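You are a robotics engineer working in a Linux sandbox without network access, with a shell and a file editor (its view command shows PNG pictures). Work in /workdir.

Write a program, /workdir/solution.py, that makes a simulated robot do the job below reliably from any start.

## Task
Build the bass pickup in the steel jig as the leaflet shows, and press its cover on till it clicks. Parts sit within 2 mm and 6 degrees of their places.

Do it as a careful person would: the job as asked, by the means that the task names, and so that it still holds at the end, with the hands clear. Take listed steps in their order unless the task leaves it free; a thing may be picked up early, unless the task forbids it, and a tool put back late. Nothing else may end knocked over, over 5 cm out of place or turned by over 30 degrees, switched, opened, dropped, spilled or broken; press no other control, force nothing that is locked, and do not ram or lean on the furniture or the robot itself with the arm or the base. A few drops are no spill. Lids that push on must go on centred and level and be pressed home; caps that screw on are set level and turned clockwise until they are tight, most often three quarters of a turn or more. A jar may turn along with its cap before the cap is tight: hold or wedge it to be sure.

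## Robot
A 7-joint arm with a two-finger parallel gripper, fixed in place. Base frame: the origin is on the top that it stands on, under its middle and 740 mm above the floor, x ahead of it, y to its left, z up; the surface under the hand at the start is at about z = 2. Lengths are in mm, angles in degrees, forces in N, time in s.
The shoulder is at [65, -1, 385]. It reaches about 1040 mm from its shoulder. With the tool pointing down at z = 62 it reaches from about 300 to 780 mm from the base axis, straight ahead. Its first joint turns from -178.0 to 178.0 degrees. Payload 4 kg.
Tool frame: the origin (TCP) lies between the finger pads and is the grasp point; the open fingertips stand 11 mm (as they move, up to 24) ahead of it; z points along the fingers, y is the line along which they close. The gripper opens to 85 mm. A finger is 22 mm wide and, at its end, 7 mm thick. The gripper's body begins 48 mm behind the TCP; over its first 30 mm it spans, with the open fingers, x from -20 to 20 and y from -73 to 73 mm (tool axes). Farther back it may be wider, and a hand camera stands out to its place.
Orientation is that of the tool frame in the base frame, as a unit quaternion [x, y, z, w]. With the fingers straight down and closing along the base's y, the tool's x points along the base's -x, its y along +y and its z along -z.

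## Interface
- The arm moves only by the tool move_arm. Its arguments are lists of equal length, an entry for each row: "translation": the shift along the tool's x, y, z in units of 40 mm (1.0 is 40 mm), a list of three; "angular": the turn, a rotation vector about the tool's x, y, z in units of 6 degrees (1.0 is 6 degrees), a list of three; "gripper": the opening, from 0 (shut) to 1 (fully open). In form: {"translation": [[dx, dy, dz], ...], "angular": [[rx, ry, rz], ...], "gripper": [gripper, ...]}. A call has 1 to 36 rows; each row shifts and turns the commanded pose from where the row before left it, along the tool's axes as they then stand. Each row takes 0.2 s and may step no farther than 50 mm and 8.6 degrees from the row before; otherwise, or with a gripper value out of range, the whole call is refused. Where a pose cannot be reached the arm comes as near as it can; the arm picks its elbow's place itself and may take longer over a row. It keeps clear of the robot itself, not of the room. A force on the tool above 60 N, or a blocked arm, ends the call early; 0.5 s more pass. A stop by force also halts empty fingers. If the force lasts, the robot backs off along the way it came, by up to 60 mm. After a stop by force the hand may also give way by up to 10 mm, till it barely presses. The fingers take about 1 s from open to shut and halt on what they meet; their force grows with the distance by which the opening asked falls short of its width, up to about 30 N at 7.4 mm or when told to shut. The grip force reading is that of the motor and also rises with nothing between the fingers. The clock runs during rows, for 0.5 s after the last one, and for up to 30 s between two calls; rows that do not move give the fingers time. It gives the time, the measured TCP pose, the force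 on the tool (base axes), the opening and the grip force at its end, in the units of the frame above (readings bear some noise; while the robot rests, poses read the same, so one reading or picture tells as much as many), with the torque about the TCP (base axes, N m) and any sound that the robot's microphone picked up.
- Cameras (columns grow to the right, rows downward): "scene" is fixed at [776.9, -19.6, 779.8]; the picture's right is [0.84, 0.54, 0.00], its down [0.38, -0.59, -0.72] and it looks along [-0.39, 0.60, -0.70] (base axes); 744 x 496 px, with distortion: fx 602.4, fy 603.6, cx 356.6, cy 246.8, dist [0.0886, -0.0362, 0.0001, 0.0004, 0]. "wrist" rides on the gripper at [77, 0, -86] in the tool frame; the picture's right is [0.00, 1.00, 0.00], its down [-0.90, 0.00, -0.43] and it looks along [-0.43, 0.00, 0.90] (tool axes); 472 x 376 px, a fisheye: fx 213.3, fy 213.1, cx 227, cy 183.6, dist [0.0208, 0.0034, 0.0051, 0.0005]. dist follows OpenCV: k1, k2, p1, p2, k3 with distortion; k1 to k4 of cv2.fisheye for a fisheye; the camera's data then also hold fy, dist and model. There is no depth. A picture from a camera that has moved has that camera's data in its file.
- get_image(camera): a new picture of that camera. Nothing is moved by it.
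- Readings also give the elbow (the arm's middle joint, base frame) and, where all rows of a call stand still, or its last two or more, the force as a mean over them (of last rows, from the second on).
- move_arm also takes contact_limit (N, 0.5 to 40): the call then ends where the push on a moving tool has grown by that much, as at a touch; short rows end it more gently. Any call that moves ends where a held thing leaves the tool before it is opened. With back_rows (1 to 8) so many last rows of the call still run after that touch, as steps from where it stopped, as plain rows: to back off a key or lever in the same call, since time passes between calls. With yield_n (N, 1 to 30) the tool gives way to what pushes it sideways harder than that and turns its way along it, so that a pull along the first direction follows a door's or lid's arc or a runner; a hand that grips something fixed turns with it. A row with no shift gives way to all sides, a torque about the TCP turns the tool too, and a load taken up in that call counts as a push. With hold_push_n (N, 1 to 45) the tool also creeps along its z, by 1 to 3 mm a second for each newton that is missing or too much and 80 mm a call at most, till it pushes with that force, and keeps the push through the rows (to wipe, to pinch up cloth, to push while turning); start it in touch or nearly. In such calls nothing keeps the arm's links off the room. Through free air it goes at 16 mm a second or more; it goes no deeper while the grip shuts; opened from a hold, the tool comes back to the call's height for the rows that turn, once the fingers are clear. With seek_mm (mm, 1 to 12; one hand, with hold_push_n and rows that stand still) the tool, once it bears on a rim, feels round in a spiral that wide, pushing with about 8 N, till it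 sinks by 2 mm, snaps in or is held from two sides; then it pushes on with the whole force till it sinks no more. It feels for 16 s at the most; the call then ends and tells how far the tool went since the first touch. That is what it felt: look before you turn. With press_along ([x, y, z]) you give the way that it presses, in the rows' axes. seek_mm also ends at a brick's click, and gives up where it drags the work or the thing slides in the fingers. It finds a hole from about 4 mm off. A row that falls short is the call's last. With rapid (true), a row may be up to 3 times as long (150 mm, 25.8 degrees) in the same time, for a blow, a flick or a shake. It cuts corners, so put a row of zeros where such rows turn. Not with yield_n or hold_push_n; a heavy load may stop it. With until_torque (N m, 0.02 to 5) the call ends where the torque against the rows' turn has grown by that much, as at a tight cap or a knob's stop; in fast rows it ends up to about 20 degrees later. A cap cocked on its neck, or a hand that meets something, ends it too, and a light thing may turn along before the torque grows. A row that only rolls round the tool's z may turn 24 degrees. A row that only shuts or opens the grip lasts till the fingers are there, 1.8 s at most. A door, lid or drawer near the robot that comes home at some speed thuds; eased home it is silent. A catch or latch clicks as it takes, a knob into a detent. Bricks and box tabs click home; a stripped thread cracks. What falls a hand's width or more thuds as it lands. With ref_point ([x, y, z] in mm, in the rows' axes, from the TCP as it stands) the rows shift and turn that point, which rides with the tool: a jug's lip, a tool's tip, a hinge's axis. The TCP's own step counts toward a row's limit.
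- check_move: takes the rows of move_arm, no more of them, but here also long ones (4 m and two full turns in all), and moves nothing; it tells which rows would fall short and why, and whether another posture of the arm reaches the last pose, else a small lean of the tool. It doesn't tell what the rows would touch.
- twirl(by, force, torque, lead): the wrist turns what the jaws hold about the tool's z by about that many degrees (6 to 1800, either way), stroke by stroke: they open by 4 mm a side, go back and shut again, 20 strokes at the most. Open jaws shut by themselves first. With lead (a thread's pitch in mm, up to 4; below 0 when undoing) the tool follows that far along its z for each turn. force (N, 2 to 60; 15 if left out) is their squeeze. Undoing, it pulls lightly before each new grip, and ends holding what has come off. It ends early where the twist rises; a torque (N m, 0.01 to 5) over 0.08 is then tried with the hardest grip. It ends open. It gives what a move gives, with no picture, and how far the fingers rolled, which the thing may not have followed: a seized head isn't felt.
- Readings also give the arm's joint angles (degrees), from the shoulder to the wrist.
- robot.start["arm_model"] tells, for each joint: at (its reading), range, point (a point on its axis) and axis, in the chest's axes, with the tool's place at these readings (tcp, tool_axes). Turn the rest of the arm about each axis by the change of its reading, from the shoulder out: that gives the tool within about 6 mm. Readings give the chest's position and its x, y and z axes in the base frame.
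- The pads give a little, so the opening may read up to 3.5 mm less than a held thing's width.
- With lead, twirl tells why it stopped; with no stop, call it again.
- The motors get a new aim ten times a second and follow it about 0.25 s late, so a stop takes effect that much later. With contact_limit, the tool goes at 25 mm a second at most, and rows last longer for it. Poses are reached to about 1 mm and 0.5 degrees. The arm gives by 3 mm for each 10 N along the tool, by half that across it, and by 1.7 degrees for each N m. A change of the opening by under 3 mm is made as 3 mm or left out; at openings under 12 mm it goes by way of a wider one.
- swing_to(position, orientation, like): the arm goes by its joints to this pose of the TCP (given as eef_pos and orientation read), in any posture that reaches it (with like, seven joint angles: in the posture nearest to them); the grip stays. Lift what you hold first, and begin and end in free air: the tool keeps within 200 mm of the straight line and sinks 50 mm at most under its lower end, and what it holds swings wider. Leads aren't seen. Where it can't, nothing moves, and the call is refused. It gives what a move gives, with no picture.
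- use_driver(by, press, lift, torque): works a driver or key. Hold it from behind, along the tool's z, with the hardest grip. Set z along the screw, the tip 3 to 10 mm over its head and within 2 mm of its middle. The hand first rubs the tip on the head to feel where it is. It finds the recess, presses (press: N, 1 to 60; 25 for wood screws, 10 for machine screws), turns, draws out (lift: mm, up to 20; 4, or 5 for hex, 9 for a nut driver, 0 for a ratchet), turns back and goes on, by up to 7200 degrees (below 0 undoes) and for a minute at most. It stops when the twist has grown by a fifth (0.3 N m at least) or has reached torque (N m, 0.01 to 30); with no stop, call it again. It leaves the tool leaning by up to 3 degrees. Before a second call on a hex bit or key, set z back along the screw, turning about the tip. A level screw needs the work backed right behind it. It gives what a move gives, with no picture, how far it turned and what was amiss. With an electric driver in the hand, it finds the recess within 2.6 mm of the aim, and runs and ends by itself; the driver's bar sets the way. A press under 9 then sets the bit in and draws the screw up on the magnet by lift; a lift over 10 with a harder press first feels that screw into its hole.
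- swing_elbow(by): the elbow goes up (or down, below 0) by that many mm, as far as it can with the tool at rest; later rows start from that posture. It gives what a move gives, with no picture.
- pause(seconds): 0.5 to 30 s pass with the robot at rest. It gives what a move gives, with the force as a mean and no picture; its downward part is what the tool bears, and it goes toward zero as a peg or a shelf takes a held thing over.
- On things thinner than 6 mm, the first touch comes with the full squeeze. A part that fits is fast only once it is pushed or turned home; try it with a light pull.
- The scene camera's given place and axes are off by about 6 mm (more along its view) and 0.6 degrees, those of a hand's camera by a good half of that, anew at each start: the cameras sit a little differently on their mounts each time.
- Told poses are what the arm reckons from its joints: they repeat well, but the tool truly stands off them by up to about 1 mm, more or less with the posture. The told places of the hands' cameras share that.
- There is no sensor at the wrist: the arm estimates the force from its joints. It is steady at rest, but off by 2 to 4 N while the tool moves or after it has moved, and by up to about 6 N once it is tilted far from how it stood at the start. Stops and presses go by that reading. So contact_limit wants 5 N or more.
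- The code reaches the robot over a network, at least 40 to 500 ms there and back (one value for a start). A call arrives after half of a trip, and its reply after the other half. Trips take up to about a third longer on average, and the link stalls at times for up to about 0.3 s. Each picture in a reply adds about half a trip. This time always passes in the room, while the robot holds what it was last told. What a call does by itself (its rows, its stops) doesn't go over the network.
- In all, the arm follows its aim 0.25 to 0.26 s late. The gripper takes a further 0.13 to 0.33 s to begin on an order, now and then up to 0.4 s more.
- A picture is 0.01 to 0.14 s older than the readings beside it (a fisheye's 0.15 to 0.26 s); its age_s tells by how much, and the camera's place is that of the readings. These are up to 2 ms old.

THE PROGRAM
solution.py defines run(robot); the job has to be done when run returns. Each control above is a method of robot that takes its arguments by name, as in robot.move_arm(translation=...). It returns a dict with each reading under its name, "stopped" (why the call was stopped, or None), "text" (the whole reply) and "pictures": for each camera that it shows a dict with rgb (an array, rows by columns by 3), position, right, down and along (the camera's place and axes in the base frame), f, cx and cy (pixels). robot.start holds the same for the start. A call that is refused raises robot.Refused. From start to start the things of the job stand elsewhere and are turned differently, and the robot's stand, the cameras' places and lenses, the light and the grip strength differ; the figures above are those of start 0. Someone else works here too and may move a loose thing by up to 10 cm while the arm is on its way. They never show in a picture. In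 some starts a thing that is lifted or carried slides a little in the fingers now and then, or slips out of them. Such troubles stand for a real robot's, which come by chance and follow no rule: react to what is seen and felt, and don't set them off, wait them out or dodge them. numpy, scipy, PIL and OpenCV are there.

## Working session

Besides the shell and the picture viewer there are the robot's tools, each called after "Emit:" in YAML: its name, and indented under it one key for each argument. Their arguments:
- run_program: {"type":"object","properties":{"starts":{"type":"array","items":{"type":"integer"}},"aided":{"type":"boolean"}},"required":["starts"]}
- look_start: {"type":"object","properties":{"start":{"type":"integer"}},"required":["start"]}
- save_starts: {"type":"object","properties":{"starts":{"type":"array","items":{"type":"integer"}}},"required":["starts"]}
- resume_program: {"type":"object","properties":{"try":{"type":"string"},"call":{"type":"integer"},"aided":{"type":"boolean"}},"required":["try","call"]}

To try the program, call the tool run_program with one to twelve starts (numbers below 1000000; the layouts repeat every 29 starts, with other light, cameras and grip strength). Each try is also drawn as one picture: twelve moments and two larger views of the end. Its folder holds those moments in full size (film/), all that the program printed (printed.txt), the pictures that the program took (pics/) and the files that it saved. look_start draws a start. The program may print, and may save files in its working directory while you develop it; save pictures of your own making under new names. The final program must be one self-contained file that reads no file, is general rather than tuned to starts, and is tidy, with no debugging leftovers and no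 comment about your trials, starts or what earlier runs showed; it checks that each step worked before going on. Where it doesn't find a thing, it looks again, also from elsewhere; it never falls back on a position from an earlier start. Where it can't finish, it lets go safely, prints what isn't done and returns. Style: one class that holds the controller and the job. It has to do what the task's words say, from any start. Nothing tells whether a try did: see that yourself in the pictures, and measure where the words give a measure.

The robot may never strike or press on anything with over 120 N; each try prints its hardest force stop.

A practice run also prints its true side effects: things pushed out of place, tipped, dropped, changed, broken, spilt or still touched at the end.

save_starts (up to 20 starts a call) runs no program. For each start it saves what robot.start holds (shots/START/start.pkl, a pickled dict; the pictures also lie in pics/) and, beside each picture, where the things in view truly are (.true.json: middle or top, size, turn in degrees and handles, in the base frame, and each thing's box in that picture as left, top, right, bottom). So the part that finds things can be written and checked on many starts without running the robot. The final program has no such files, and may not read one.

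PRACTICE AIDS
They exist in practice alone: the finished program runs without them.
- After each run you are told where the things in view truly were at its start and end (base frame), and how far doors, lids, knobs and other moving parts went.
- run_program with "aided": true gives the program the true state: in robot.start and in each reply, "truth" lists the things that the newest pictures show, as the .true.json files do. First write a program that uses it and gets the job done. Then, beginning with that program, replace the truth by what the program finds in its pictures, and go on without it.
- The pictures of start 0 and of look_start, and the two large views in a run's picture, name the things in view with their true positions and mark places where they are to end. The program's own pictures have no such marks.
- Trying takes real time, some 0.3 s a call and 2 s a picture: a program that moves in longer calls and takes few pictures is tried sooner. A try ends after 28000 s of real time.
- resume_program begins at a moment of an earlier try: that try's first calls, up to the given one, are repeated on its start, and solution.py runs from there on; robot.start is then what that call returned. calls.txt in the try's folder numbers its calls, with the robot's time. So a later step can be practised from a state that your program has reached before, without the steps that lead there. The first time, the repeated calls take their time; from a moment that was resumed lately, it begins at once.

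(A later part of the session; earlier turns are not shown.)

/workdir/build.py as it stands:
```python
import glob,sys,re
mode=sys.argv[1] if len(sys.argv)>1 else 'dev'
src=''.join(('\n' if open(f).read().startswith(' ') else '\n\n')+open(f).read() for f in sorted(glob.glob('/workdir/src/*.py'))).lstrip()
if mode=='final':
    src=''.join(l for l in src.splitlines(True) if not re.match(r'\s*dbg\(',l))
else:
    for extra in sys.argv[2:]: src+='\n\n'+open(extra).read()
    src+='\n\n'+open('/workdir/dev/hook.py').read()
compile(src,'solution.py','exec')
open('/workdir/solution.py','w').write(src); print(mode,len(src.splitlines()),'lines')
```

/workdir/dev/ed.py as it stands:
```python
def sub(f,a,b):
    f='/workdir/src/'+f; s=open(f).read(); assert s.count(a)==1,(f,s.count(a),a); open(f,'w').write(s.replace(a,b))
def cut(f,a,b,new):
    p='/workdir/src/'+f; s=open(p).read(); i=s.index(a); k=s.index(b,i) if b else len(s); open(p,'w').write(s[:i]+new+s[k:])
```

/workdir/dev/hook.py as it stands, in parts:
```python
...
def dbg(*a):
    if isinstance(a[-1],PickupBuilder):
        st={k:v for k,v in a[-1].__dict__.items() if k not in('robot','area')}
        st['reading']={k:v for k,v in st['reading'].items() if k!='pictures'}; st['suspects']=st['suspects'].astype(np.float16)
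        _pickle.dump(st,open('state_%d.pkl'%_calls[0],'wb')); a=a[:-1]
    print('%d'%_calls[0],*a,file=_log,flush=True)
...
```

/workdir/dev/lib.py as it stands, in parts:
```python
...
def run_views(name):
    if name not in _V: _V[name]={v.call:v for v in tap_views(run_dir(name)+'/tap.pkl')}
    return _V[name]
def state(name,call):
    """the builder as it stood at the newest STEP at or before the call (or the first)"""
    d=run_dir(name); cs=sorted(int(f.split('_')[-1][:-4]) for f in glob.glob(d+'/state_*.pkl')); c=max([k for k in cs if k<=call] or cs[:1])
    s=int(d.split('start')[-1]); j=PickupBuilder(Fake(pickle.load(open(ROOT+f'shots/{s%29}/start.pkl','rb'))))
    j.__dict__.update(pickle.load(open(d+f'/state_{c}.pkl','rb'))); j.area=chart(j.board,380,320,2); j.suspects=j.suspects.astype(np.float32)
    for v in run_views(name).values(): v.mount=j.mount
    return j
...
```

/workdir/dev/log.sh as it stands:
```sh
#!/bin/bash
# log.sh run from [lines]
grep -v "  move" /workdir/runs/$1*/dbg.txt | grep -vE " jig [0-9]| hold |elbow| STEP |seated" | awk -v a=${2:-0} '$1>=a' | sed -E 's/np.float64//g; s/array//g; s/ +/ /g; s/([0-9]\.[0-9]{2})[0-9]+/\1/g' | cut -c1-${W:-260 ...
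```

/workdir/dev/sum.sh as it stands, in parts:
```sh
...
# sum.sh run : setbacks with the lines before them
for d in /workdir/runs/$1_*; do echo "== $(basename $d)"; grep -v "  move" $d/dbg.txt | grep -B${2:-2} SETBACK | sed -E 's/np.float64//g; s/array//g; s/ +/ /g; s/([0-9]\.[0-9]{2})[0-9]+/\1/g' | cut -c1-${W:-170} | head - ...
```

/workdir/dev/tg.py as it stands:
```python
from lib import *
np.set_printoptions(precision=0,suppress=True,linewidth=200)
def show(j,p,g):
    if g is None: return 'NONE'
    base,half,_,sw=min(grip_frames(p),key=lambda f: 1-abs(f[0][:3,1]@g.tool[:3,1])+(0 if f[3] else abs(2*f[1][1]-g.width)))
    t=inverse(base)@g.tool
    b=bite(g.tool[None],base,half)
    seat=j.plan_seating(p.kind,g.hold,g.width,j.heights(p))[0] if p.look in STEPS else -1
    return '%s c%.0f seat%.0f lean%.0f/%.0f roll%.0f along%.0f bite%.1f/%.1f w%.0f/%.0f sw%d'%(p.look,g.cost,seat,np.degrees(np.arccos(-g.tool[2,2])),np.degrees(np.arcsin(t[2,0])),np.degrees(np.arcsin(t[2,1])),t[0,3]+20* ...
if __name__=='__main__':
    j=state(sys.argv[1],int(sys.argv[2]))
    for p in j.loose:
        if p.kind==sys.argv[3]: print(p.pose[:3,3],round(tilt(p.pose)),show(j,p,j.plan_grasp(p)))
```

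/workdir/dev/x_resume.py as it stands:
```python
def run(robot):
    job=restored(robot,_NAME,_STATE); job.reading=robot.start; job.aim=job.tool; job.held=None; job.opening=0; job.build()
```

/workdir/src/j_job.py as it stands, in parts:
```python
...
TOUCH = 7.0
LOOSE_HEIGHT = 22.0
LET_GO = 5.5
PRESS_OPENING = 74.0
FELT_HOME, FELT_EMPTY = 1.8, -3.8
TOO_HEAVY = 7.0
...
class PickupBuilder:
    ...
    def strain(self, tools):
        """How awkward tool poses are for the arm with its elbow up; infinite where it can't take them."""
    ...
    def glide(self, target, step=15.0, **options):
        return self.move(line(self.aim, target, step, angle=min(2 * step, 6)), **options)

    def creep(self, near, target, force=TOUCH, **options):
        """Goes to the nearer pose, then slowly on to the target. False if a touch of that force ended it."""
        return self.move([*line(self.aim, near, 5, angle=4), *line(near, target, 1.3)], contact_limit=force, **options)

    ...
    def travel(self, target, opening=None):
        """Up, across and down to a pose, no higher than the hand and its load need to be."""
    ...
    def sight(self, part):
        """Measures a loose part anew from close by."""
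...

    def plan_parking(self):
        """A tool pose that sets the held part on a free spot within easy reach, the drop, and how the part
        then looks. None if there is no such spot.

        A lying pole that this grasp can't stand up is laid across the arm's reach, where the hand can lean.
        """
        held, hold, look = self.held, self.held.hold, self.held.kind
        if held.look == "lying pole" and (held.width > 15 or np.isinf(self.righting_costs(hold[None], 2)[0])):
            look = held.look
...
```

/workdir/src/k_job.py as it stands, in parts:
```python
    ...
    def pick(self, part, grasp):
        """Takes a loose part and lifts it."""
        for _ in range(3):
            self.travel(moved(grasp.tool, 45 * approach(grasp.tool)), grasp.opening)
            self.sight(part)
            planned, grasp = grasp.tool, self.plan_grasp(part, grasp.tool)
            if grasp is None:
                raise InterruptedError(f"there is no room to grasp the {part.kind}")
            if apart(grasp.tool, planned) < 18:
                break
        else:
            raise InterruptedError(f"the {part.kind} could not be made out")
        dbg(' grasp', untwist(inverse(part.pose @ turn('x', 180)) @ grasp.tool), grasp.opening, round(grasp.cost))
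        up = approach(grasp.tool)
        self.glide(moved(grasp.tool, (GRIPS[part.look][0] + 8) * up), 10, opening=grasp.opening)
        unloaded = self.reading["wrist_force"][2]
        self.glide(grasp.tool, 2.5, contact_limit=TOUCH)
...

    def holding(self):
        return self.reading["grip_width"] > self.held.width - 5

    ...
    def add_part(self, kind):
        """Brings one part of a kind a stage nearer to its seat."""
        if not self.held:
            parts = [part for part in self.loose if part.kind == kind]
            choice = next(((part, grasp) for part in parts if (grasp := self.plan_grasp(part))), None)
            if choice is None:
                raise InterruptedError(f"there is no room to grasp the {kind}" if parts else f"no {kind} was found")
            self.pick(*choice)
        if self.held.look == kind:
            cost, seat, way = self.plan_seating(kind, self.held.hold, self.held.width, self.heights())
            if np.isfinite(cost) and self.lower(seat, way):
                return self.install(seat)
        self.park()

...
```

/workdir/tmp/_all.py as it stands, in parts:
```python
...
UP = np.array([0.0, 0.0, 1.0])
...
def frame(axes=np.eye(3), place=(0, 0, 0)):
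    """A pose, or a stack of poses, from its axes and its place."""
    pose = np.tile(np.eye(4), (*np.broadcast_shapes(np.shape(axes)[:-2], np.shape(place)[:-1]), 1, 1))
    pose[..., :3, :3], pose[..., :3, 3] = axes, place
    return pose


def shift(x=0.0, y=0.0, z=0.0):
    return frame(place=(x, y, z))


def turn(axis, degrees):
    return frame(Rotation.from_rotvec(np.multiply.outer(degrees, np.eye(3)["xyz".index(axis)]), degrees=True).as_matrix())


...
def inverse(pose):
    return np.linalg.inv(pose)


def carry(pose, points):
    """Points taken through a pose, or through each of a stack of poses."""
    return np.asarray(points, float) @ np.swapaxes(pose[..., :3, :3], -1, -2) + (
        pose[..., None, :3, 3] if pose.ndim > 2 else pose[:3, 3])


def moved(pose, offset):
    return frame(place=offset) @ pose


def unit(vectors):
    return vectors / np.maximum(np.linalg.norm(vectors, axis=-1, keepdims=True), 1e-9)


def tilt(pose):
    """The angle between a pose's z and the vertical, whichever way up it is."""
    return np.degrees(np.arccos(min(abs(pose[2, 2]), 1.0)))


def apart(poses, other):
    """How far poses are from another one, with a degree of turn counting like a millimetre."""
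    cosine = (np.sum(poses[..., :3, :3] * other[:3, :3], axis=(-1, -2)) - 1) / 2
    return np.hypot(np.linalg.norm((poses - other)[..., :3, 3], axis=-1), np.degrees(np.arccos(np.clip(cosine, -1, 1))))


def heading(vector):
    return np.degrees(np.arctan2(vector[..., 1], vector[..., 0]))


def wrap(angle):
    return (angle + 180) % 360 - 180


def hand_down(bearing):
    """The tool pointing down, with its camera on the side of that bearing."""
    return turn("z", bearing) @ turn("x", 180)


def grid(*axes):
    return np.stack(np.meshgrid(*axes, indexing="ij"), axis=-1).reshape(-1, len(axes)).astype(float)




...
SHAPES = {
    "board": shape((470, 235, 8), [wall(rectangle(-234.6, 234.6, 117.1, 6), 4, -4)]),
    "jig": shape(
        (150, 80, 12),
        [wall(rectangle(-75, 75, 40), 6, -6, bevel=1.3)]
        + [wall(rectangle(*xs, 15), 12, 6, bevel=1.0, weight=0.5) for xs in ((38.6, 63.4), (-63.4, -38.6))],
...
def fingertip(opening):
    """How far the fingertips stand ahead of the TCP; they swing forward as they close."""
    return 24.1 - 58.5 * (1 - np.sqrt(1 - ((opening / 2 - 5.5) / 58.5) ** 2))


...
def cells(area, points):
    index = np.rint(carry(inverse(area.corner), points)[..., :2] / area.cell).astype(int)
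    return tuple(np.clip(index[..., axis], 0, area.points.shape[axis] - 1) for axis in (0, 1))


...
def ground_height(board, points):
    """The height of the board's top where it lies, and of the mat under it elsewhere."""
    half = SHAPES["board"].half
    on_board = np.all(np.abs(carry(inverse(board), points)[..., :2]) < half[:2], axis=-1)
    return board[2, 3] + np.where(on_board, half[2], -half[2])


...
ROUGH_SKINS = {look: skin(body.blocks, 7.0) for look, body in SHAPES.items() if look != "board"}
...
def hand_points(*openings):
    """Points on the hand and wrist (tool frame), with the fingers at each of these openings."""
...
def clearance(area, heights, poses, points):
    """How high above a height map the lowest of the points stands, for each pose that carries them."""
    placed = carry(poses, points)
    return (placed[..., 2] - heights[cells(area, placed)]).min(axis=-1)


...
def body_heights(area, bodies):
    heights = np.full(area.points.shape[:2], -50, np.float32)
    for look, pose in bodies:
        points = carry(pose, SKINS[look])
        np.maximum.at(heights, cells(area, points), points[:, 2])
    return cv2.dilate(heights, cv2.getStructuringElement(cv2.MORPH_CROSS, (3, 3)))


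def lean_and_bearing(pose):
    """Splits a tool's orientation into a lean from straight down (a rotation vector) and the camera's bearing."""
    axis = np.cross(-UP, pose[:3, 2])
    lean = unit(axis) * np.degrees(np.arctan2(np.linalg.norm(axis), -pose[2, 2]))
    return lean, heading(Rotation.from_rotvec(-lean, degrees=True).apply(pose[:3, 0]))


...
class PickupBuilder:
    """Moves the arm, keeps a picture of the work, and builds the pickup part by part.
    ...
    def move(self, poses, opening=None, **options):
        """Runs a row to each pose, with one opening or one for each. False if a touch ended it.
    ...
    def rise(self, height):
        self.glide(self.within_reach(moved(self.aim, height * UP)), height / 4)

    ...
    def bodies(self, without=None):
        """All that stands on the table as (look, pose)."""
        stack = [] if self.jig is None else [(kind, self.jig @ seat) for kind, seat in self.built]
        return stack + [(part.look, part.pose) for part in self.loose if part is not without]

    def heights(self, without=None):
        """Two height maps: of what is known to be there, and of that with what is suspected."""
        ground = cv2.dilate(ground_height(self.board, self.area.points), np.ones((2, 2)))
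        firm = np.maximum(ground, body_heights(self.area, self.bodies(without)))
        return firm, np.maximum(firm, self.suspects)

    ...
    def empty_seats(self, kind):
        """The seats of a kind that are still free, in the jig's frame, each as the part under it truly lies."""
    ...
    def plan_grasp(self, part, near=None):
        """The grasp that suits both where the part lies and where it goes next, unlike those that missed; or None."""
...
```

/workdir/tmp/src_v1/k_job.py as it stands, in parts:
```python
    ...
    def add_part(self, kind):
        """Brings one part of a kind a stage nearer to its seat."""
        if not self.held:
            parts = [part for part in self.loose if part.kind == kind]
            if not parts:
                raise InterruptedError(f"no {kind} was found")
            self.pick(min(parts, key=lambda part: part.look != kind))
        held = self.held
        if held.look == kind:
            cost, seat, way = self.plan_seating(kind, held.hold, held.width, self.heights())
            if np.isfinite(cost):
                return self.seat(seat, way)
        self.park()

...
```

```bash
cd /workdir/dev; grep -c snap ../runs/026*/dbg.txt | cut -d: -f2 | tr '\n' ' '; cat > tmc.py <<'E'
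from tg import *
import multiprocessing as mp
cv2.setNumThreads(1)
def work(name):
    j=state(name,170); j.loose=[]; j.missed=[]; rng=np.random.default_rng(1); out=[]
    firm=j.heights()[0]; exact=np.maximum(ground_height(j.board,j.area.points),cv2.erode(body_heights(j.area,j.bodies()),np.ones((2,2))))
    while len(out)<40:
        xy=rng.uniform(-1,1,2)*(105,70); lying=rng.random()<.8; look='lying pole' if lying else 'pole'
        pose=frame(place=carry(j.jig,[*xy,0])*[1,1,0])@turn('z',rng.uniform(0,360))
        z=exact[cells(j.area,pose[:3,3])]; pose[2,3]=z+SHAPES[look].half[2]
        foot=exact[cells(j.area,carry(pose,grid(np.linspace(-1,1,5),(-.6,0,.6),[0])*SHAPES[look].half))]
        if foot.max()>z+1 or (foot>z-1).mean()<.6 or j.suspects[cells(j.area,pose[:3,3])]>z+3 and z<12: continue
        p=SimpleNamespace(kind='pole',look=look,pose=pose,merit=1); j.loose=[p]
        g=j.plan_grasp(p); out.append((name,look,carry(inverse(j.jig),pose[:3,3]),wrap(heading(pose[:,0])-heading(j.jig[:,0]))%180,None if g is None else g.cost))
    return out
if __name__=='__main__':
    with mp.Pool(2) as p: R=sum(p.map(work,['028_start45','028_start33','028_start54','026_start133'],1),[])
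    for r in R:
        if r[4] is None: print(r[0][-3:],r[1][:2],r[2],round(r[3]),end='; ')
    print(len(R),sum(r[4] is None for r in R),np.percentile([r[4] for r in R if r[4] is not None],[25,50,75,90,100]))
E
time OMP_NUM_THREADS=1 OPENBLAS_NUM_THREADS=1 python tmc.py
```

```text
1 1 1 1 1 1 1 0 1 1 1 1 t45 ly [30. 49. -2.] 146; t45 ly [18. 48. -2.] 4; t33 ly [-83.  19. -10.] 105; t33 po [  5. -49.  -4.] 168; t33 ly [  5. -27.  19.] 2; t54 ly [30. 49. -1.] 38; t54 ly [ 34. -36.  11.] 20; t54 ly [ 65. -22.  11.] 15; t54 ly [-43.  49.  -2.] 28; t54 ly [ 8. 38. 11.] 164; 133 ly [ 34. -36.  11.] 31; 133 ly [ 65. -22.  11.] 26; 160 12 [  9.  20.  62.  74. 152.]
real	0m9.122s
user	0m15.850s
sys	0m0.938s
```

```bash
cd /workdir/dev; cat > e_tmp.py <<'E'
from ed import *
sub('j_job.py','''    def plan_parking(self):''','''    def plan_drag(self, part):
        """A tool pose with the shut fingertips on a part's top, and the shift that draws it toward free room; or None."""
        firm, wary = self.heights(part)
        bearing, lean, way = grid(range(0, 360, 15), (-30, -15, 0, 15, 30), range(0, 360, 30)).T
        top = frame(place=part.pose[:3, 3] + SHAPES[part.look].half[2] * UP)
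        tools = top @ hand_down(bearing) @ turn("y", lean) @ frame(place=np.c_[9 * np.sign(lean), 0 * lean, 0 * lean - fingertip(0)])
        shifts, points = DRAG * turn("z", way)[:, :3, 0], hand_points(0)
        free = np.ones(len(tools), bool)
        for share in (0, 0.5, 1):
            free &= clearance(self.area, firm, moved(tools, share * shifts), points) > 1
            free &= clearance(self.area, firm, moved(part.pose, (0.3 + 0.7 * share) * shifts), 0.6 * ROUGH_SKINS[part.look]) > 0
        around = wary[cells(self.area, (top[:3, 3] + shifts)[:, None] + grid(range(-18, 19, 6), range(-18, 19, 6), [0]))]
        crowding = np.mean(around > around[:, 24:25] + 1, axis=1)
        costs = self.strain(tools) + 0.2 * np.abs(lean) + 100 * crowding
        costs += sum(30 * np.exp(-apart(moved(tools, shifts), tool) / 15) for tool in self.missed)
        best = np.where(free, costs, np.inf).argmin()
        return (tools[best], shifts[best]) if free[best] and np.isfinite(costs[best]) else None

    def plan_parking(self):''')
sub('j_job.py','LET_GO = 5.5\n','LET_GO = 5.5\nDRAG = 24.0\n')
sub('k_job.py','''    def holding(self):''','''    def drag(self, part):
        """Draws a part out of a corner where the fingers can't get round it."""
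        if plan := self.plan_drag(part):
            self.travel(moved(plan[0], 45 * UP), 40)
            self.sight(part)
            tool, way = self.plan_drag(part) or plan
            dbg(' drag', tool[:3, 3], lean_and_bearing(tool), way)
            self.missed.append(moved(tool, way))
            self.travel(moved(tool, 25 * UP), 0)
            self.creep(moved(tool, 5 * UP), moved(tool, -4 * UP))
            self.glide(moved(self.aim, way), 3, contact_limit=2 * TOUCH)
        else:
            self.ghosts.append(part.pose[:3, 3])

    def holding(self):''')
sub('k_job.py','''            if choice is None:
                raise InterruptedError(f"there is no room to grasp the {kind}" if parts else f"no {kind} was found")
''','''            if not parts:
                raise InterruptedError(f"no {kind} was found")
            if choice is None:
                self.drag(parts[0])
                raise InterruptedError(f"there was no room to grasp the {kind}")
''')
E
python e_tmp.py; python - <<'E'
s=open('tmc.py').read()
s=s.replace("None if g is None else g.cost))","None if g is None else g.cost,j.plan_drag(p) if g is None else 0,j.jig))")
s=s.replace("round(r[3]),end='; ')","round(r[3]),r[5] and (r[6][:3,:3].T@r[5][1],round(tilt(r[5][0]))))")
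open('tmc.py','w').write(s)
E
time OMP_NUM_THREADS=1 OPENBLAS_NUM_THREADS=1 python tmc.py; python - <<'E'
from lib import *
t=hand_down(0)@turn('y',30)@shift(9,0,-fingertip(0)); print(carry(t,[[11,0,fingertip(0)],[-11,0,fingertip(0)]]))
E
```

```text
t45 ly [30. 49. -2.] 146 (array([15., 19., -0.]), 15)
t45 ly [18. 48. -2.] 4 (array([ 3., 24., -0.]), 15)
t33 ly [-83.  19. -10.] 105 None
t33 po [  5. -49.  -4.] 168 (array([-22., -10.,   0.]), 15)
t33 ly [  5. -27.  19.] 2 None
t54 ly [30. 49. -1.] 38 (array([-13.,  20.,   0.]), 15)
t54 ly [ 34. -36.  11.] 20 (array([-10., -22.,  -0.]), 0)
t54 ly [ 65. -22.  11.] 15 (array([24.,  2.,  0.]), 0)
t54 ly [-43.  49.  -2.] 28 (array([20., 13.,  0.]), 15)
t54 ly [ 8. 38. 11.] 164 (array([-2., 24.,  0.]), 0)
133 ly [ 34. -36.  11.] 31 (array([23., -6.,  0.]), 15)
133 ly [ 65. -22.  11.] 26 (array([-17., -17.,  -0.]), 0)
160 12 [  9.  20.  62.  74. 152.]
[[ 1.73205081e+01  1.22464680e-15  1.00000000e+01]
 [-1.73205081e+00 -1.22464680e-16 -1.00000000e+00]]
real	0m10.264s
user	0m18.313s
sys	0m1.109s
```

```bash
cd /workdir; (echo "_NAME='028_start45'; _STATE=240"; cat dev/x_resume.py) > /tmp/x.py; python build.py dev /tmp/x.py; ls runs/028_start45/ | grep state | tr '\n' ' '
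cat > dev/x_drop2.py <<'E'
_lower=PickupBuilder.lower
_dropped=[]
def _drop(self,seat,way):
    left=len(self.empty_seats('pole'))
    if self.held.kind!='pole' or left not in _AT or left in _dropped: return _lower(self,seat,way)
    rng=np.random.default_rng(int(self.reading['clock']*10))
    xy=rng.uniform(-1,1,2)*(70,42); goal=self.jig@shift(*xy,22+15.5+rng.uniform(10,25))@way@inverse(self.held.hold)
    self.travel(goal); v=np.r_[rng.normal(size=2)*5,0]
    self.held=None
    self.move([moved(goal,v*k) for k in (.3,.6,.9,1.2,1.5,1.8)],20); self.rise(30)
    _dropped.append(left); dbg('INJECTED',xy)
    raise InterruptedError('injected drop')
PickupBuilder.lower=_drop
MOST_SETBACKS=18
E
```

```text
dev 1589 lines
state_104.pkl state_128.pkl state_142.pkl state_173.pkl state_187.pkl state_201.pkl state_24.pkl state_240.pkl state_276.pkl state_290.pkl state_304.pkl state_318.pkl state_332.pkl state_360.pkl state_388.pkl state_416.pkl state_42.pkl state_444.pkl state_472.pkl state_501.pkl state_529.pkl state_557.pkl state_585.pkl state_613.pkl state_641.pkl state_669.pkl state_68.pkl state_86.pkl 
```

Emit:
resume_program:
  try: "028_start45"
  call: 248
  aided: true

```text
start 45: the program ran to its end; ended at 936 s after 285 calls; force stops 0; side effects: none; picture: runs/029_start45/film.png
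truly, at the start (base frame, mm): pickup jig middle [412.0, 559.0, 23.0], turned -52.0 degrees; bar magnet middle [245.0, 415.0, 21.0], turned 90.0 degrees; base plate middle [288.0, 543.0, 16.0], turned -89.0 degrees; wound coil middle [376.0, 681.0, 17.0], turned 20.0 degrees; wound coil middle [194.0, 575.0, 16.0], turned 50.0 degrees; pole piece middle [227.0, 329.0, 12.0], turned 138.0 degrees; pole piece middle [179.0, 479.0, 12.0], turned -100.0 degrees; pole piece middle [431.0, 747.0, 20.0], turned 73.0 degrees; pole piece middle [177.0, 393.0, 12.0], turned -45.0 degrees; pole piece middle [176.0, 664.0, 12.0], turned -93.0 degrees; pole piece middle [389.0, 321.0, 12.0], turned 3.0 degrees; pole piece middle [325.0, 449.0, 20.0], turned -86.0 degrees; pole piece middle [449.0, 421.0, 12.0], turned -136.0 degrees; bass pickup cover middle [290.0, 760.0, 18.0], turned -159.0 degrees; leaflet middle [-88.0, 654.0, 133.0], turned 89.0 degrees
truly, at the end (base frame, mm): pickup jig middle [412.0, 560.0, 23.0], turned -52.0 degrees; base plate middle [412.0, 560.0, 34.0], turned -52.0 degrees; pole piece middle [415.0, 574.0, 38.0], turned 22.0 degrees; pole piece middle [422.0, 531.0, 38.0], turned -114.0 degrees; pole piece middle [403.0, 589.0, 38.0], turned 101.0 degrees; pole piece middle [427.0, 560.0, 38.0], turned -148.0 degrees; pole piece middle [438.0, 545.0, 38.0], turned -113.0 degrees; pole piece middle [398.0, 561.0, 38.0], turned -22.0 degrees; pole piece middle [410.0, 546.0, 38.0], turned -1.0 degrees; pole piece middle [386.0, 576.0, 38.0], turned 178.0 degrees; bass pickup cover middle [412.0, 560.0, 38.0], turned -52.0 degrees; blue job board middle [315.0, 580.0, 10.0], turned 90.0 degrees; polish bottle middle [380.0, 280.0, 52.0],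 turned 90.0 degrees; fret oil bottle middle [449.0, 280.0, 43.0], turned 90.0 degrees; pick tin middle [372.0, 205.0, 30.0], turned 90.0 degrees; wax jar middle [449.0, 205.0, 25.0], turned 90.0 degrees
A pole lies amiss and has to be taken up again.
Setback: there was no room to grasp the pole.
A pole lies amiss and has to be taken up again.
Setback: there was no room to grasp the pole.
A pole lies amiss and has to be taken up again.
Setback: there was no room to grasp the pole.
A pole lies amiss and has to be taken up again.
Setback: there was no room to grasp the pole.
A pole lies amiss and has to be taken up again.
The pickup is built and its cover has clicked.
```

```bash
cd /workdir; grep -A4 " drag" runs/029_start45/dbg.txt | sed -E 's/np.float64//g; s/array//g; s/ +/ /g; s/([0-9]\.[0-9]{1})[0-9]+/\1/g' | cut -c1-200 | awk 'NR<=12'; cd dev; cat > v_tmp.py <<'E'
from lib import *
V=run_views('029_start45'); last=None
for c,v in V.items():
    T=[(t['centre'],t['tilt']) for t in v.truth or [] if 'pole' in t['name'] and 80<t['tilt']<100]
    if T and T!=last: print(c,T,end='; '); last=T
E
python v_tmp.py; grep -E " drag| grasp" ../runs/029_start45/dbg.txt | sed -E 's/np.float64//g; s/array//g; s/ +/ /g; s/([0-9]\.[0-9]{1})[0-9]+/\1/g' | tail -8
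```

```text
327 drag [442.9 470.6 35.9 ] (([-15., -0., 0.]), (89.9)) [ 12. -20.7 0. ]
328 move 4 [442.9 470.6 60.9 ] [-0.5 -0.5 0.1 0.2 -0.0 0.1] [53 71 -5 48 13 72 29] 596.0 0.0 [-0.3, 0.5, -0.2] 
329 move 12 [442.9 470.6 31.9 ] [ 0.4 0.2 -4.6 0.2 0.1 0.1] [53 74 -4 47 13 71 28] 599.3 0.0 [-0.7, 2.1, 1.8] stopped in row 12: the force on the tool changed by as much 
330 move 9 [454.9 449.8 36.3 ] [ 0.0 0.0 -0.0 0.2 -0.0 0.1] [51 72 -4 51 14 68 30] 601.7 0.0 [-1.2, 2.6, 1.8] 
330 SETBACK there was no room to grasp the pole
--
361 drag [442.3 465.4 34.3] (([-0., -0., 0.]), (29.9)) [ 12. -20.7 0. ]
362 move 9 [442.3 465.4 59.3] [-0.1 -0.2 0.0 0.2 -0.0 -0.1] [ 49 62 -1 70 1 47 -21] 654.2 0.0 [0.2, 0.6, -0.1] 
363 move 11 [442.3 465.4 30.3] [-0.1 -0.6 -4.6 0.2 -0.0 -0.0] [ 49 64 -1 70 1 45 -21] 657.1 0.0 [0.0, 1.1, 1.9] stopped in row 11: the force on the tool changed by as much 
364 move 9 [454.3 444.6 35. ] [-0.0 -0.1 0. 0.2 -0.0 -0.0] [ 47 63 -1 72 2 43 -19] 659.5 0.0 [-0.8, 1.2, 0.4] 
364 SETBACK there was no room to grasp the pole
--
4 [([444.0, 473.0, 7.0], 90)]; 94 [([444.0, 468.0, 7.0], 90)]; 162 [([445.0, 468.0, 7.0], 90)]; 196 [([445.0, 465.0, 7.0], 90)]; 234 [([347.0, 506.0, 15.0], 90)]; 395 drag [444.0 468.5 33.9 ] (([ 0., -0., 0.]), (135.0)) [24. 0. 0.]
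398 SETBACK there was no room to grasp the pole
429 drag [445.5 468.2 35.5 ] (([ -3.8, -14.4, 0. ]), (-14.9)) [ 12. -20.7 0. ]
432 SETBACK there was no room to grasp the pole
463 grasp [ -9. 0. -21. -0. 0. -180.] 15.5 94
474 grasp [ 15.0 -0. -21.0 0. -45. -0. ] 22.5 6
486 grasp [ 0. -0. -26.1 -0. 0. -120. ] 22.5 14
501 grasp [ 4.4 0. -21.6 46.5 0. -173.8] 61.6 31
```

```bash
cd /workdir/dev; cat > e_tmp.py <<'E'
from ed import *
sub('k_job.py','''            self.glide(moved(self.aim, way), 3, contact_limit=2 * TOUCH)
''','''            self.glide(moved(self.aim, -2.5 * UP))
            self.glide(moved(self.aim, way), 3, contact_limit=3 * TOUCH)
''')
E
python e_tmp.py; cd ..; (echo "_NAME='028_start45'; _STATE=240"; cat dev/x_resume.py; echo "_STOP='cover'"; cat dev/x_stop.py) > /tmp/x.py; python build.py dev /tmp/x.py
```

```text
dev 1596 lines
```

Emit:
resume_program:
  try: "028_start45"
  call: 248
  aided: true

```text
start 45: the program ran to its end; ended at 958 s after 307 calls; force stops 0; side effects: none; picture: runs/030_start45/film.png
truly, at the start (base frame, mm): pickup jig middle [412.0, 559.0, 23.0], turned -52.0 degrees; bar magnet middle [245.0, 415.0, 21.0], turned 90.0 degrees; base plate middle [288.0, 543.0, 16.0], turned -89.0 degrees; wound coil middle [376.0, 681.0, 17.0], turned 20.0 degrees; wound coil middle [194.0, 575.0, 16.0], turned 50.0 degrees; pole piece middle [227.0, 329.0, 12.0], turned 138.0 degrees; pole piece middle [179.0, 479.0, 12.0], turned -100.0 degrees; pole piece middle [431.0, 747.0, 20.0], turned 73.0 degrees; pole piece middle [177.0, 393.0, 12.0], turned -45.0 degrees; pole piece middle [176.0, 664.0, 12.0], turned -93.0 degrees; pole piece middle [389.0, 321.0, 12.0], turned 3.0 degrees; pole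 piece middle [325.0, 449.0, 20.0], turned -86.0 degrees; pole piece middle [449.0, 421.0, 12.0], turned -136.0 degrees; bass pickup cover middle [290.0, 760.0, 18.0], turned -159.0 degrees; leaflet middle [-88.0, 654.0, 133.0], turned 89.0 degrees
truly, at the end (base frame, mm): pickup jig middle [412.0, 559.0, 23.0], turned -52.0 degrees; base plate middle [413.0, 560.0, 34.0], turned -52.0 degrees; wound coil middle [421.0, 567.0, 37.0], turned 127.0 degrees; wound coil middle [404.0, 553.0, 37.0], turned 127.0 degrees; pole piece middle [415.0, 574.0, 38.0], turned -155.0 degrees; pole piece middle [421.0, 531.0, 38.0], turned -114.0 degrees; pole piece middle [404.0, 589.0, 38.0], turned 102.0 degrees; pole piece middle [427.0, 559.0, 38.0], turned -148.0 degrees; pole piece middle [439.0, 544.0, 38.0], turned -113.0 degrees; pole piece middle [398.0, 561.0, 38.0], turned -5.0 degrees; pole piece middle [410.0, 546.0, 38.0], turned -75.0 degrees; pole piece middle [387.0, 576.0, 38.0], turned 5.0 degrees; bass pickup cover middle [290.0, 760.0, 18.0], turned -159.0 degrees; blue job board middle [315.0, 580.0, 10.0], turned 90.0 degrees; polish bottle middle [380.0, 280.0, 52.0], turned 90.0 degrees; fret oil bottle middle [449.0, 280.0, 43.0], turned 90.0 degrees
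A pole lies amiss and has to be taken up again.
Setback: the pole is not where it was.
A pole lies amiss and has to be taken up again.
Setback: the pole is not where it was.
A pole lies amiss and has to be taken up again.
Setback: there was no room to grasp the pole.
A pole lies amiss and has to be taken up again.
Setback: there is no room to grasp the pole.
A pole lies amiss and has to be taken up again.
Setback: there is no room to grasp the pole.
A pole lies amiss and has to be taken up again.
Setback: there was no room to grasp the pole.
A pole lies amiss and has to be taken up again.
Traceback (most recent call last):
  File "solution.py", line 1553, in run
    job=restored(robot,_NAME,_STATE); job.reading=robot.start; job.aim=job.tool; job.held=None; job.opening=0; job.build()
                                                                                                               ~~~~~~~~~^^
  File "solution.py", line 1534, in build
    self.add_part(self.due()[0])
    ~~~~~~~~~~~~~^^^^^^^^^^^^^^^
  File "solution.py", line 1557, in _stop
    if kind==_STOP: self.leave(); raise SystemError('dev stop')
                                  ^^^^^^^^^^^^^^^^^^^^^^^^^^^^^
SystemError: dev stop
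```

```bash
cd /workdir; grep -A4 " drag" runs/030_start45/dbg.txt | sed -E 's/np.float64//g; s/array//g; s/ +/ /g; s/([0-9]\.[0-9]{1})[0-9]+/\1/g' | cut -c1-200 | awk 'NR<=12'; cd dev; sed -i s/029_/030_/ v_tmp.py; python v_tmp.py
```

```text
390 drag [442.7 470.5 35.7] (([-15., -0., 0.]), (89.9)) [ 12. -20.7 0. ]
391 move 4 [442.7 470.5 60.7] [ 0.5 -0.3 0.3 -0.0 -0.1 0.0] [61 72 17 48 -8 72 39] 694.3 0.0 [-1.3, 0.8, -0.7] 
392 move 11 [442.7 470.5 31.7] [-0.6 -0.1 -4.6 -0.1 0.1 -0.1] [61 74 18 48 -9 70 39] 697.4 0.0 [-0.9, 0.9, 0.9] stopped in row 11: the force on the tool changed by as much 
393 move 1 [442.7 470.5 33.9 ] [ 0.1 -0.2 -2.5 -0.1 0.2 -0.1] [61 74 18 49 -9 70 39] 698.1 0.0 [-1.7, 1.2, 4.3] 
394 move 9 [454.6 450. 34.6] [ 0.6 -0.0 0.5 -0.0 0.0 -0.1] [60 73 18 52 -8 67 41] 700.5 0.0 [-0.6, 2.3, 0.5] 
--
487 drag [440.1 465.1 35.2] (([-7.5 , 12.9, 0. ]), (29.9)) [ 12. -20.7 0. ]
488 move 4 [440.1 465.1 60.2] [-0.3 0. -0.4 -0.0 0.1 -0.1] [ 49 72 3 46 -8 75 -14] 853.8 0.0 [0.5, 0.7, -0.6] 
489 move 12 [440.1 465.1 31.2] [-0.5 -0.6 -5.4 0.0 0.1 -0.0] [ 49 74 3 46 -8 73 -14] 856.9 0.0 [0.1, 0.1, 0.4] stopped in row 12: the force on the tool changed by as much 
490 move 1 [440.1 465.1 34.1 ] [-0.0 -0.3 -2.4 0.0 0.2 -0.1] [ 49 74 3 46 -8 73 -14] 857.6 0.0 [0.6, 1.1, 2.8] 
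491 move 9 [452.2 444.5 34.8] [ 0.4 0.1 0.5 -0.2 -0.0 0.3] [ 47 73 3 48 -7 72 -13] 860.2 0.0 [-0.8, 0.8, 0.2] 
4 [([444.0, 473.0, 7.0], 90)]; 158 [([445.0, 467.0, 7.0], 90)]; 255 [([445.0, 460.0, 7.0], 90)]; 
```

```bash
cd /workdir; W=150 dev/log.sh 030_start45 320 60 | grep -E "sighted|SETB|drag|grasp" | head -24; cd dev; cat > e_tmp.py <<'E'
from ed import *
cut('j_job.py','        bearing, lean, way = grid(range(0, 360, 15), (-30','        free = np.ones','''        way, side, lean = grid(range(0, 360, 15), (0, 180), (15, 30, 45)).T
        top = frame(place=part.pose[:3, 3] + SHAPES[part.look].half[2] * UP)
        tools = top @ turn("z", way) @ shift(-2) @ turn("y", lean) @ shift(-10, 0, fingertip(0)) @ hand_down(side)
        shifts, points = DRAG * turn("z", way)[:, :3, 0], hand_points(0)
''')
sub('j_job.py','moved(tools, share * shifts), points) > 1','moved(tools, share * shifts), points) > 0')
sub('j_job.py','''self.strain(tools) + 0.2 * np.abs(lean) + 100 * crowding
''','''self.strain(tools) + 0.2 * lean + 100 * crowding + 60 * np.abs(unit(shifts) @ part.pose[:3, 0])
''')
E
python e_tmp.py;  OMP_NUM_THREADS=1 OPENBLAS_NUM_THREADS=1 python tmc.py; python - <<'E'
from lib import *
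t=shift(-2) @ turn("y", 30) @ shift(-10, 0, fingertip(0)) @ hand_down(0); print(carry(t,[[11,0,fingertip(0)],[-11,0,fingertip(0)],[0,0,0]]))
E
```

```text
344 sighted pole 0.51 [ 1.94 7.86 0.08 0.17 -1.42 0.02]
344 SETBACK the pole is not where it was
375 sighted pole 0.42 [ 0.29 1.02 -0.04 1.23 0.16 0.02]
375 grasp [ -3.32 -1.92 -28.49 -6.54 24.42 29.52] 22.5 22
390 sighted lying pole 0.64 [ 0.61 -0.3 0.01 0. -0.01 0.48]
390 drag [442.75 470.56 35.74] (([-15., -0., 0.]), (89.99)) [ 12. -20.78 0. ]
394 SETBACK there was no room to grasp the pole
425 sighted lying pole 0.52 [ 1.27 -0.67 0.06 -0. -0.03 -0.21]
425 SETBACK there is no room to grasp the pole
456 sighted lying pole 0.71 [ 3.25 -0.9 0.29 0. -0.06 4.46]
456 SETBACK there is no room to grasp the pole
487 sighted lying pole 0.66 [ 1.51 -1.17 -0.46 0.01 -0.09 -11.21]
487 drag [440.14 465.18 35.25] (([-7.5 , 12.99, 0. ]), (29.99)) [ 12. -20.78 0. ]
491 SETBACK there was no room to grasp the pole
522 sighted lying pole 0.57 [ 3.57 -1.18 0.36 0. -0.06 3.37]
522 grasp [ -9.98 0. -22.94 -46.59 0. -173.87] 15.5 18
535 sighted pole 0.62 [ 1.47 0.05 -0.05 1.07 -0.94 0. ]
535 grasp [ 0. 0. -26.1 -0. -0. 90. ] 22.5 14
t45 ly [30. 49. -2.] 146 (array([ 9., 22., -0.]), 45)
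t45 ly [18. 48. -2.] 4 None
t33 ly [-83.  19. -10.] 105 None
t33 po [  5. -49.  -4.] 168 None
t33 ly [  5. -27.  19.] 2 None
t54 ly [30. 49. -1.] 38 (array([-8., 23.,  0.]), 45)
t54 ly [ 34. -36.  11.] 20 None
t54 ly [ 65. -22.  11.] 15 (array([  8., -23.,  -0.]), 15)
t54 ly [-43.  49.  -2.] 28 (array([ 4., 24.,  0.]), 45)
t54 ly [ 8. 38. 11.] 164 (array([ 4., 24.,  0.]), 45)
133 ly [ 34. -36.  11.] 31 None
133 ly [ 65. -22.  11.] 26 (array([-12., -21.,  -0.]), 15)
160 12 [  9.  20.  62.  74. 152.]
[[-1.13397460e+00 -2.91966563e-15 -5.00000000e-01]
 [-2.01865335e+01 -2.91966563e-15  1.05000000e+01]
 [ 1.26018552e+00  0.00000000e+00  2.56468070e+01]]
```

```bash
cd /workdir/dev; cat > e_tmp.py <<'E'
from ed import *
cut('j_job.py','        way, side, lean = grid(range(0, 360, 15), (0, 180)','        free = np.ones','''        way, bearing, lean = grid(range(0, 360, 20), range(0, 360, 20), (-45, -30, -15, 15, 30, 45)).T
        top, ways = part.pose[:3, 3] + SHAPES[part.look].half[2] * UP, turn("z", way)[:, :3, 0]
        edge = frame(place=np.outer(np.sign(lean), [10, 0, 0]) - fingertip(0) * UP)
        tools = frame(place=top - 2 * ways) @ hand_down(bearing) @ turn("y", lean) @ edge
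        shifts, points = DRAG * ways, hand_points(0)
''')
sub('j_job.py','''self.strain(tools) + 0.2 * lean + 100 * crowding + 60 * np.abs(unit(shifts) @ part.pose[:3, 0])
''','''self.strain(tools) + 100 * crowding + 60 * np.abs(ways @ part.pose[:3, 0])
        costs += 0.2 * np.abs(lean) + 20 * np.sum(ways * unit(tools[:, :3, 2] * [1, 1, 0]), axis=1)
''')
sub('j_job.py','(top[:3, 3] + shifts)','(top + shifts)')
sub('k_job.py','''            if grasp is None:
                raise InterruptedError(f"there is no room to grasp the {part.kind}")
''','''            if grasp is None:
                self.drag(part)
''')
sub('k_job.py','''        """Draws a part out of a corner where the fingers can't get round it."""''','''        """Rakes a part out of a corner where the fingers can't get round it. This always ends in a setback."""''')
sub('k_job.py','''            self.ghosts.append(part.pose[:3, 3])

    def holding''','''            self.ghosts.append(part.pose[:3, 3])
        raise InterruptedError(f"there was no room to grasp the {part.kind}")

    def holding''')
sub('k_job.py','''                self.drag(parts[0])
                raise InterruptedError(f"there was no room to grasp the {kind}")
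''','''                self.drag(parts[0])
''')
E
python e_tmp.py;  OMP_NUM_THREADS=1 OPENBLAS_NUM_THREADS=1 python tmc.py | tr '\n' ';'; cd ..; (echo "_AT=(8,5,2)"; cat dev/x_drop2.py) > /tmp/x.py; python build.py dev /tmp/x.py
```

```text
t45 ly [30. 49. -2.] 146 (array([15., 19., -0.]), 45);t45 ly [18. 48. -2.] 4 (array([-1., 24., -0.]), 15);t33 ly [-83.  19. -10.] 105 (array([-17., -17.,   0.]), 15);t33 po [  5. -49.  -4.] 168 (array([-22., -10.,   0.]), 15);t33 ly [  5. -27.  19.] 2 (array([-22., -10.,   0.]), 15);t54 ly [30. 49. -1.] 38 (array([-13.,  20.,   0.]), 45);t54 ly [ 34. -36.  11.] 20 (array([  6., -23.,  -0.]), 15);t54 ly [ 65. -22.  11.] 15 (array([  6., -23.,  -0.]), 15);t54 ly [-43.  49.  -2.] 28 (array([-13.,  20.,   0.]), 45);t54 ly [ 8. 38. 11.] 164 (array([ 2., 24.,  0.]), 45);133 ly [ 34. -36.  11.] 31 (array([ 10., -22.,   0.]), 15);133 ly [ 65. -22.  11.] 26 (array([ 10., -22.,   0.]), 15);160 12 [  9.  20.  62.  74. 152.];dev 1604 lines
```

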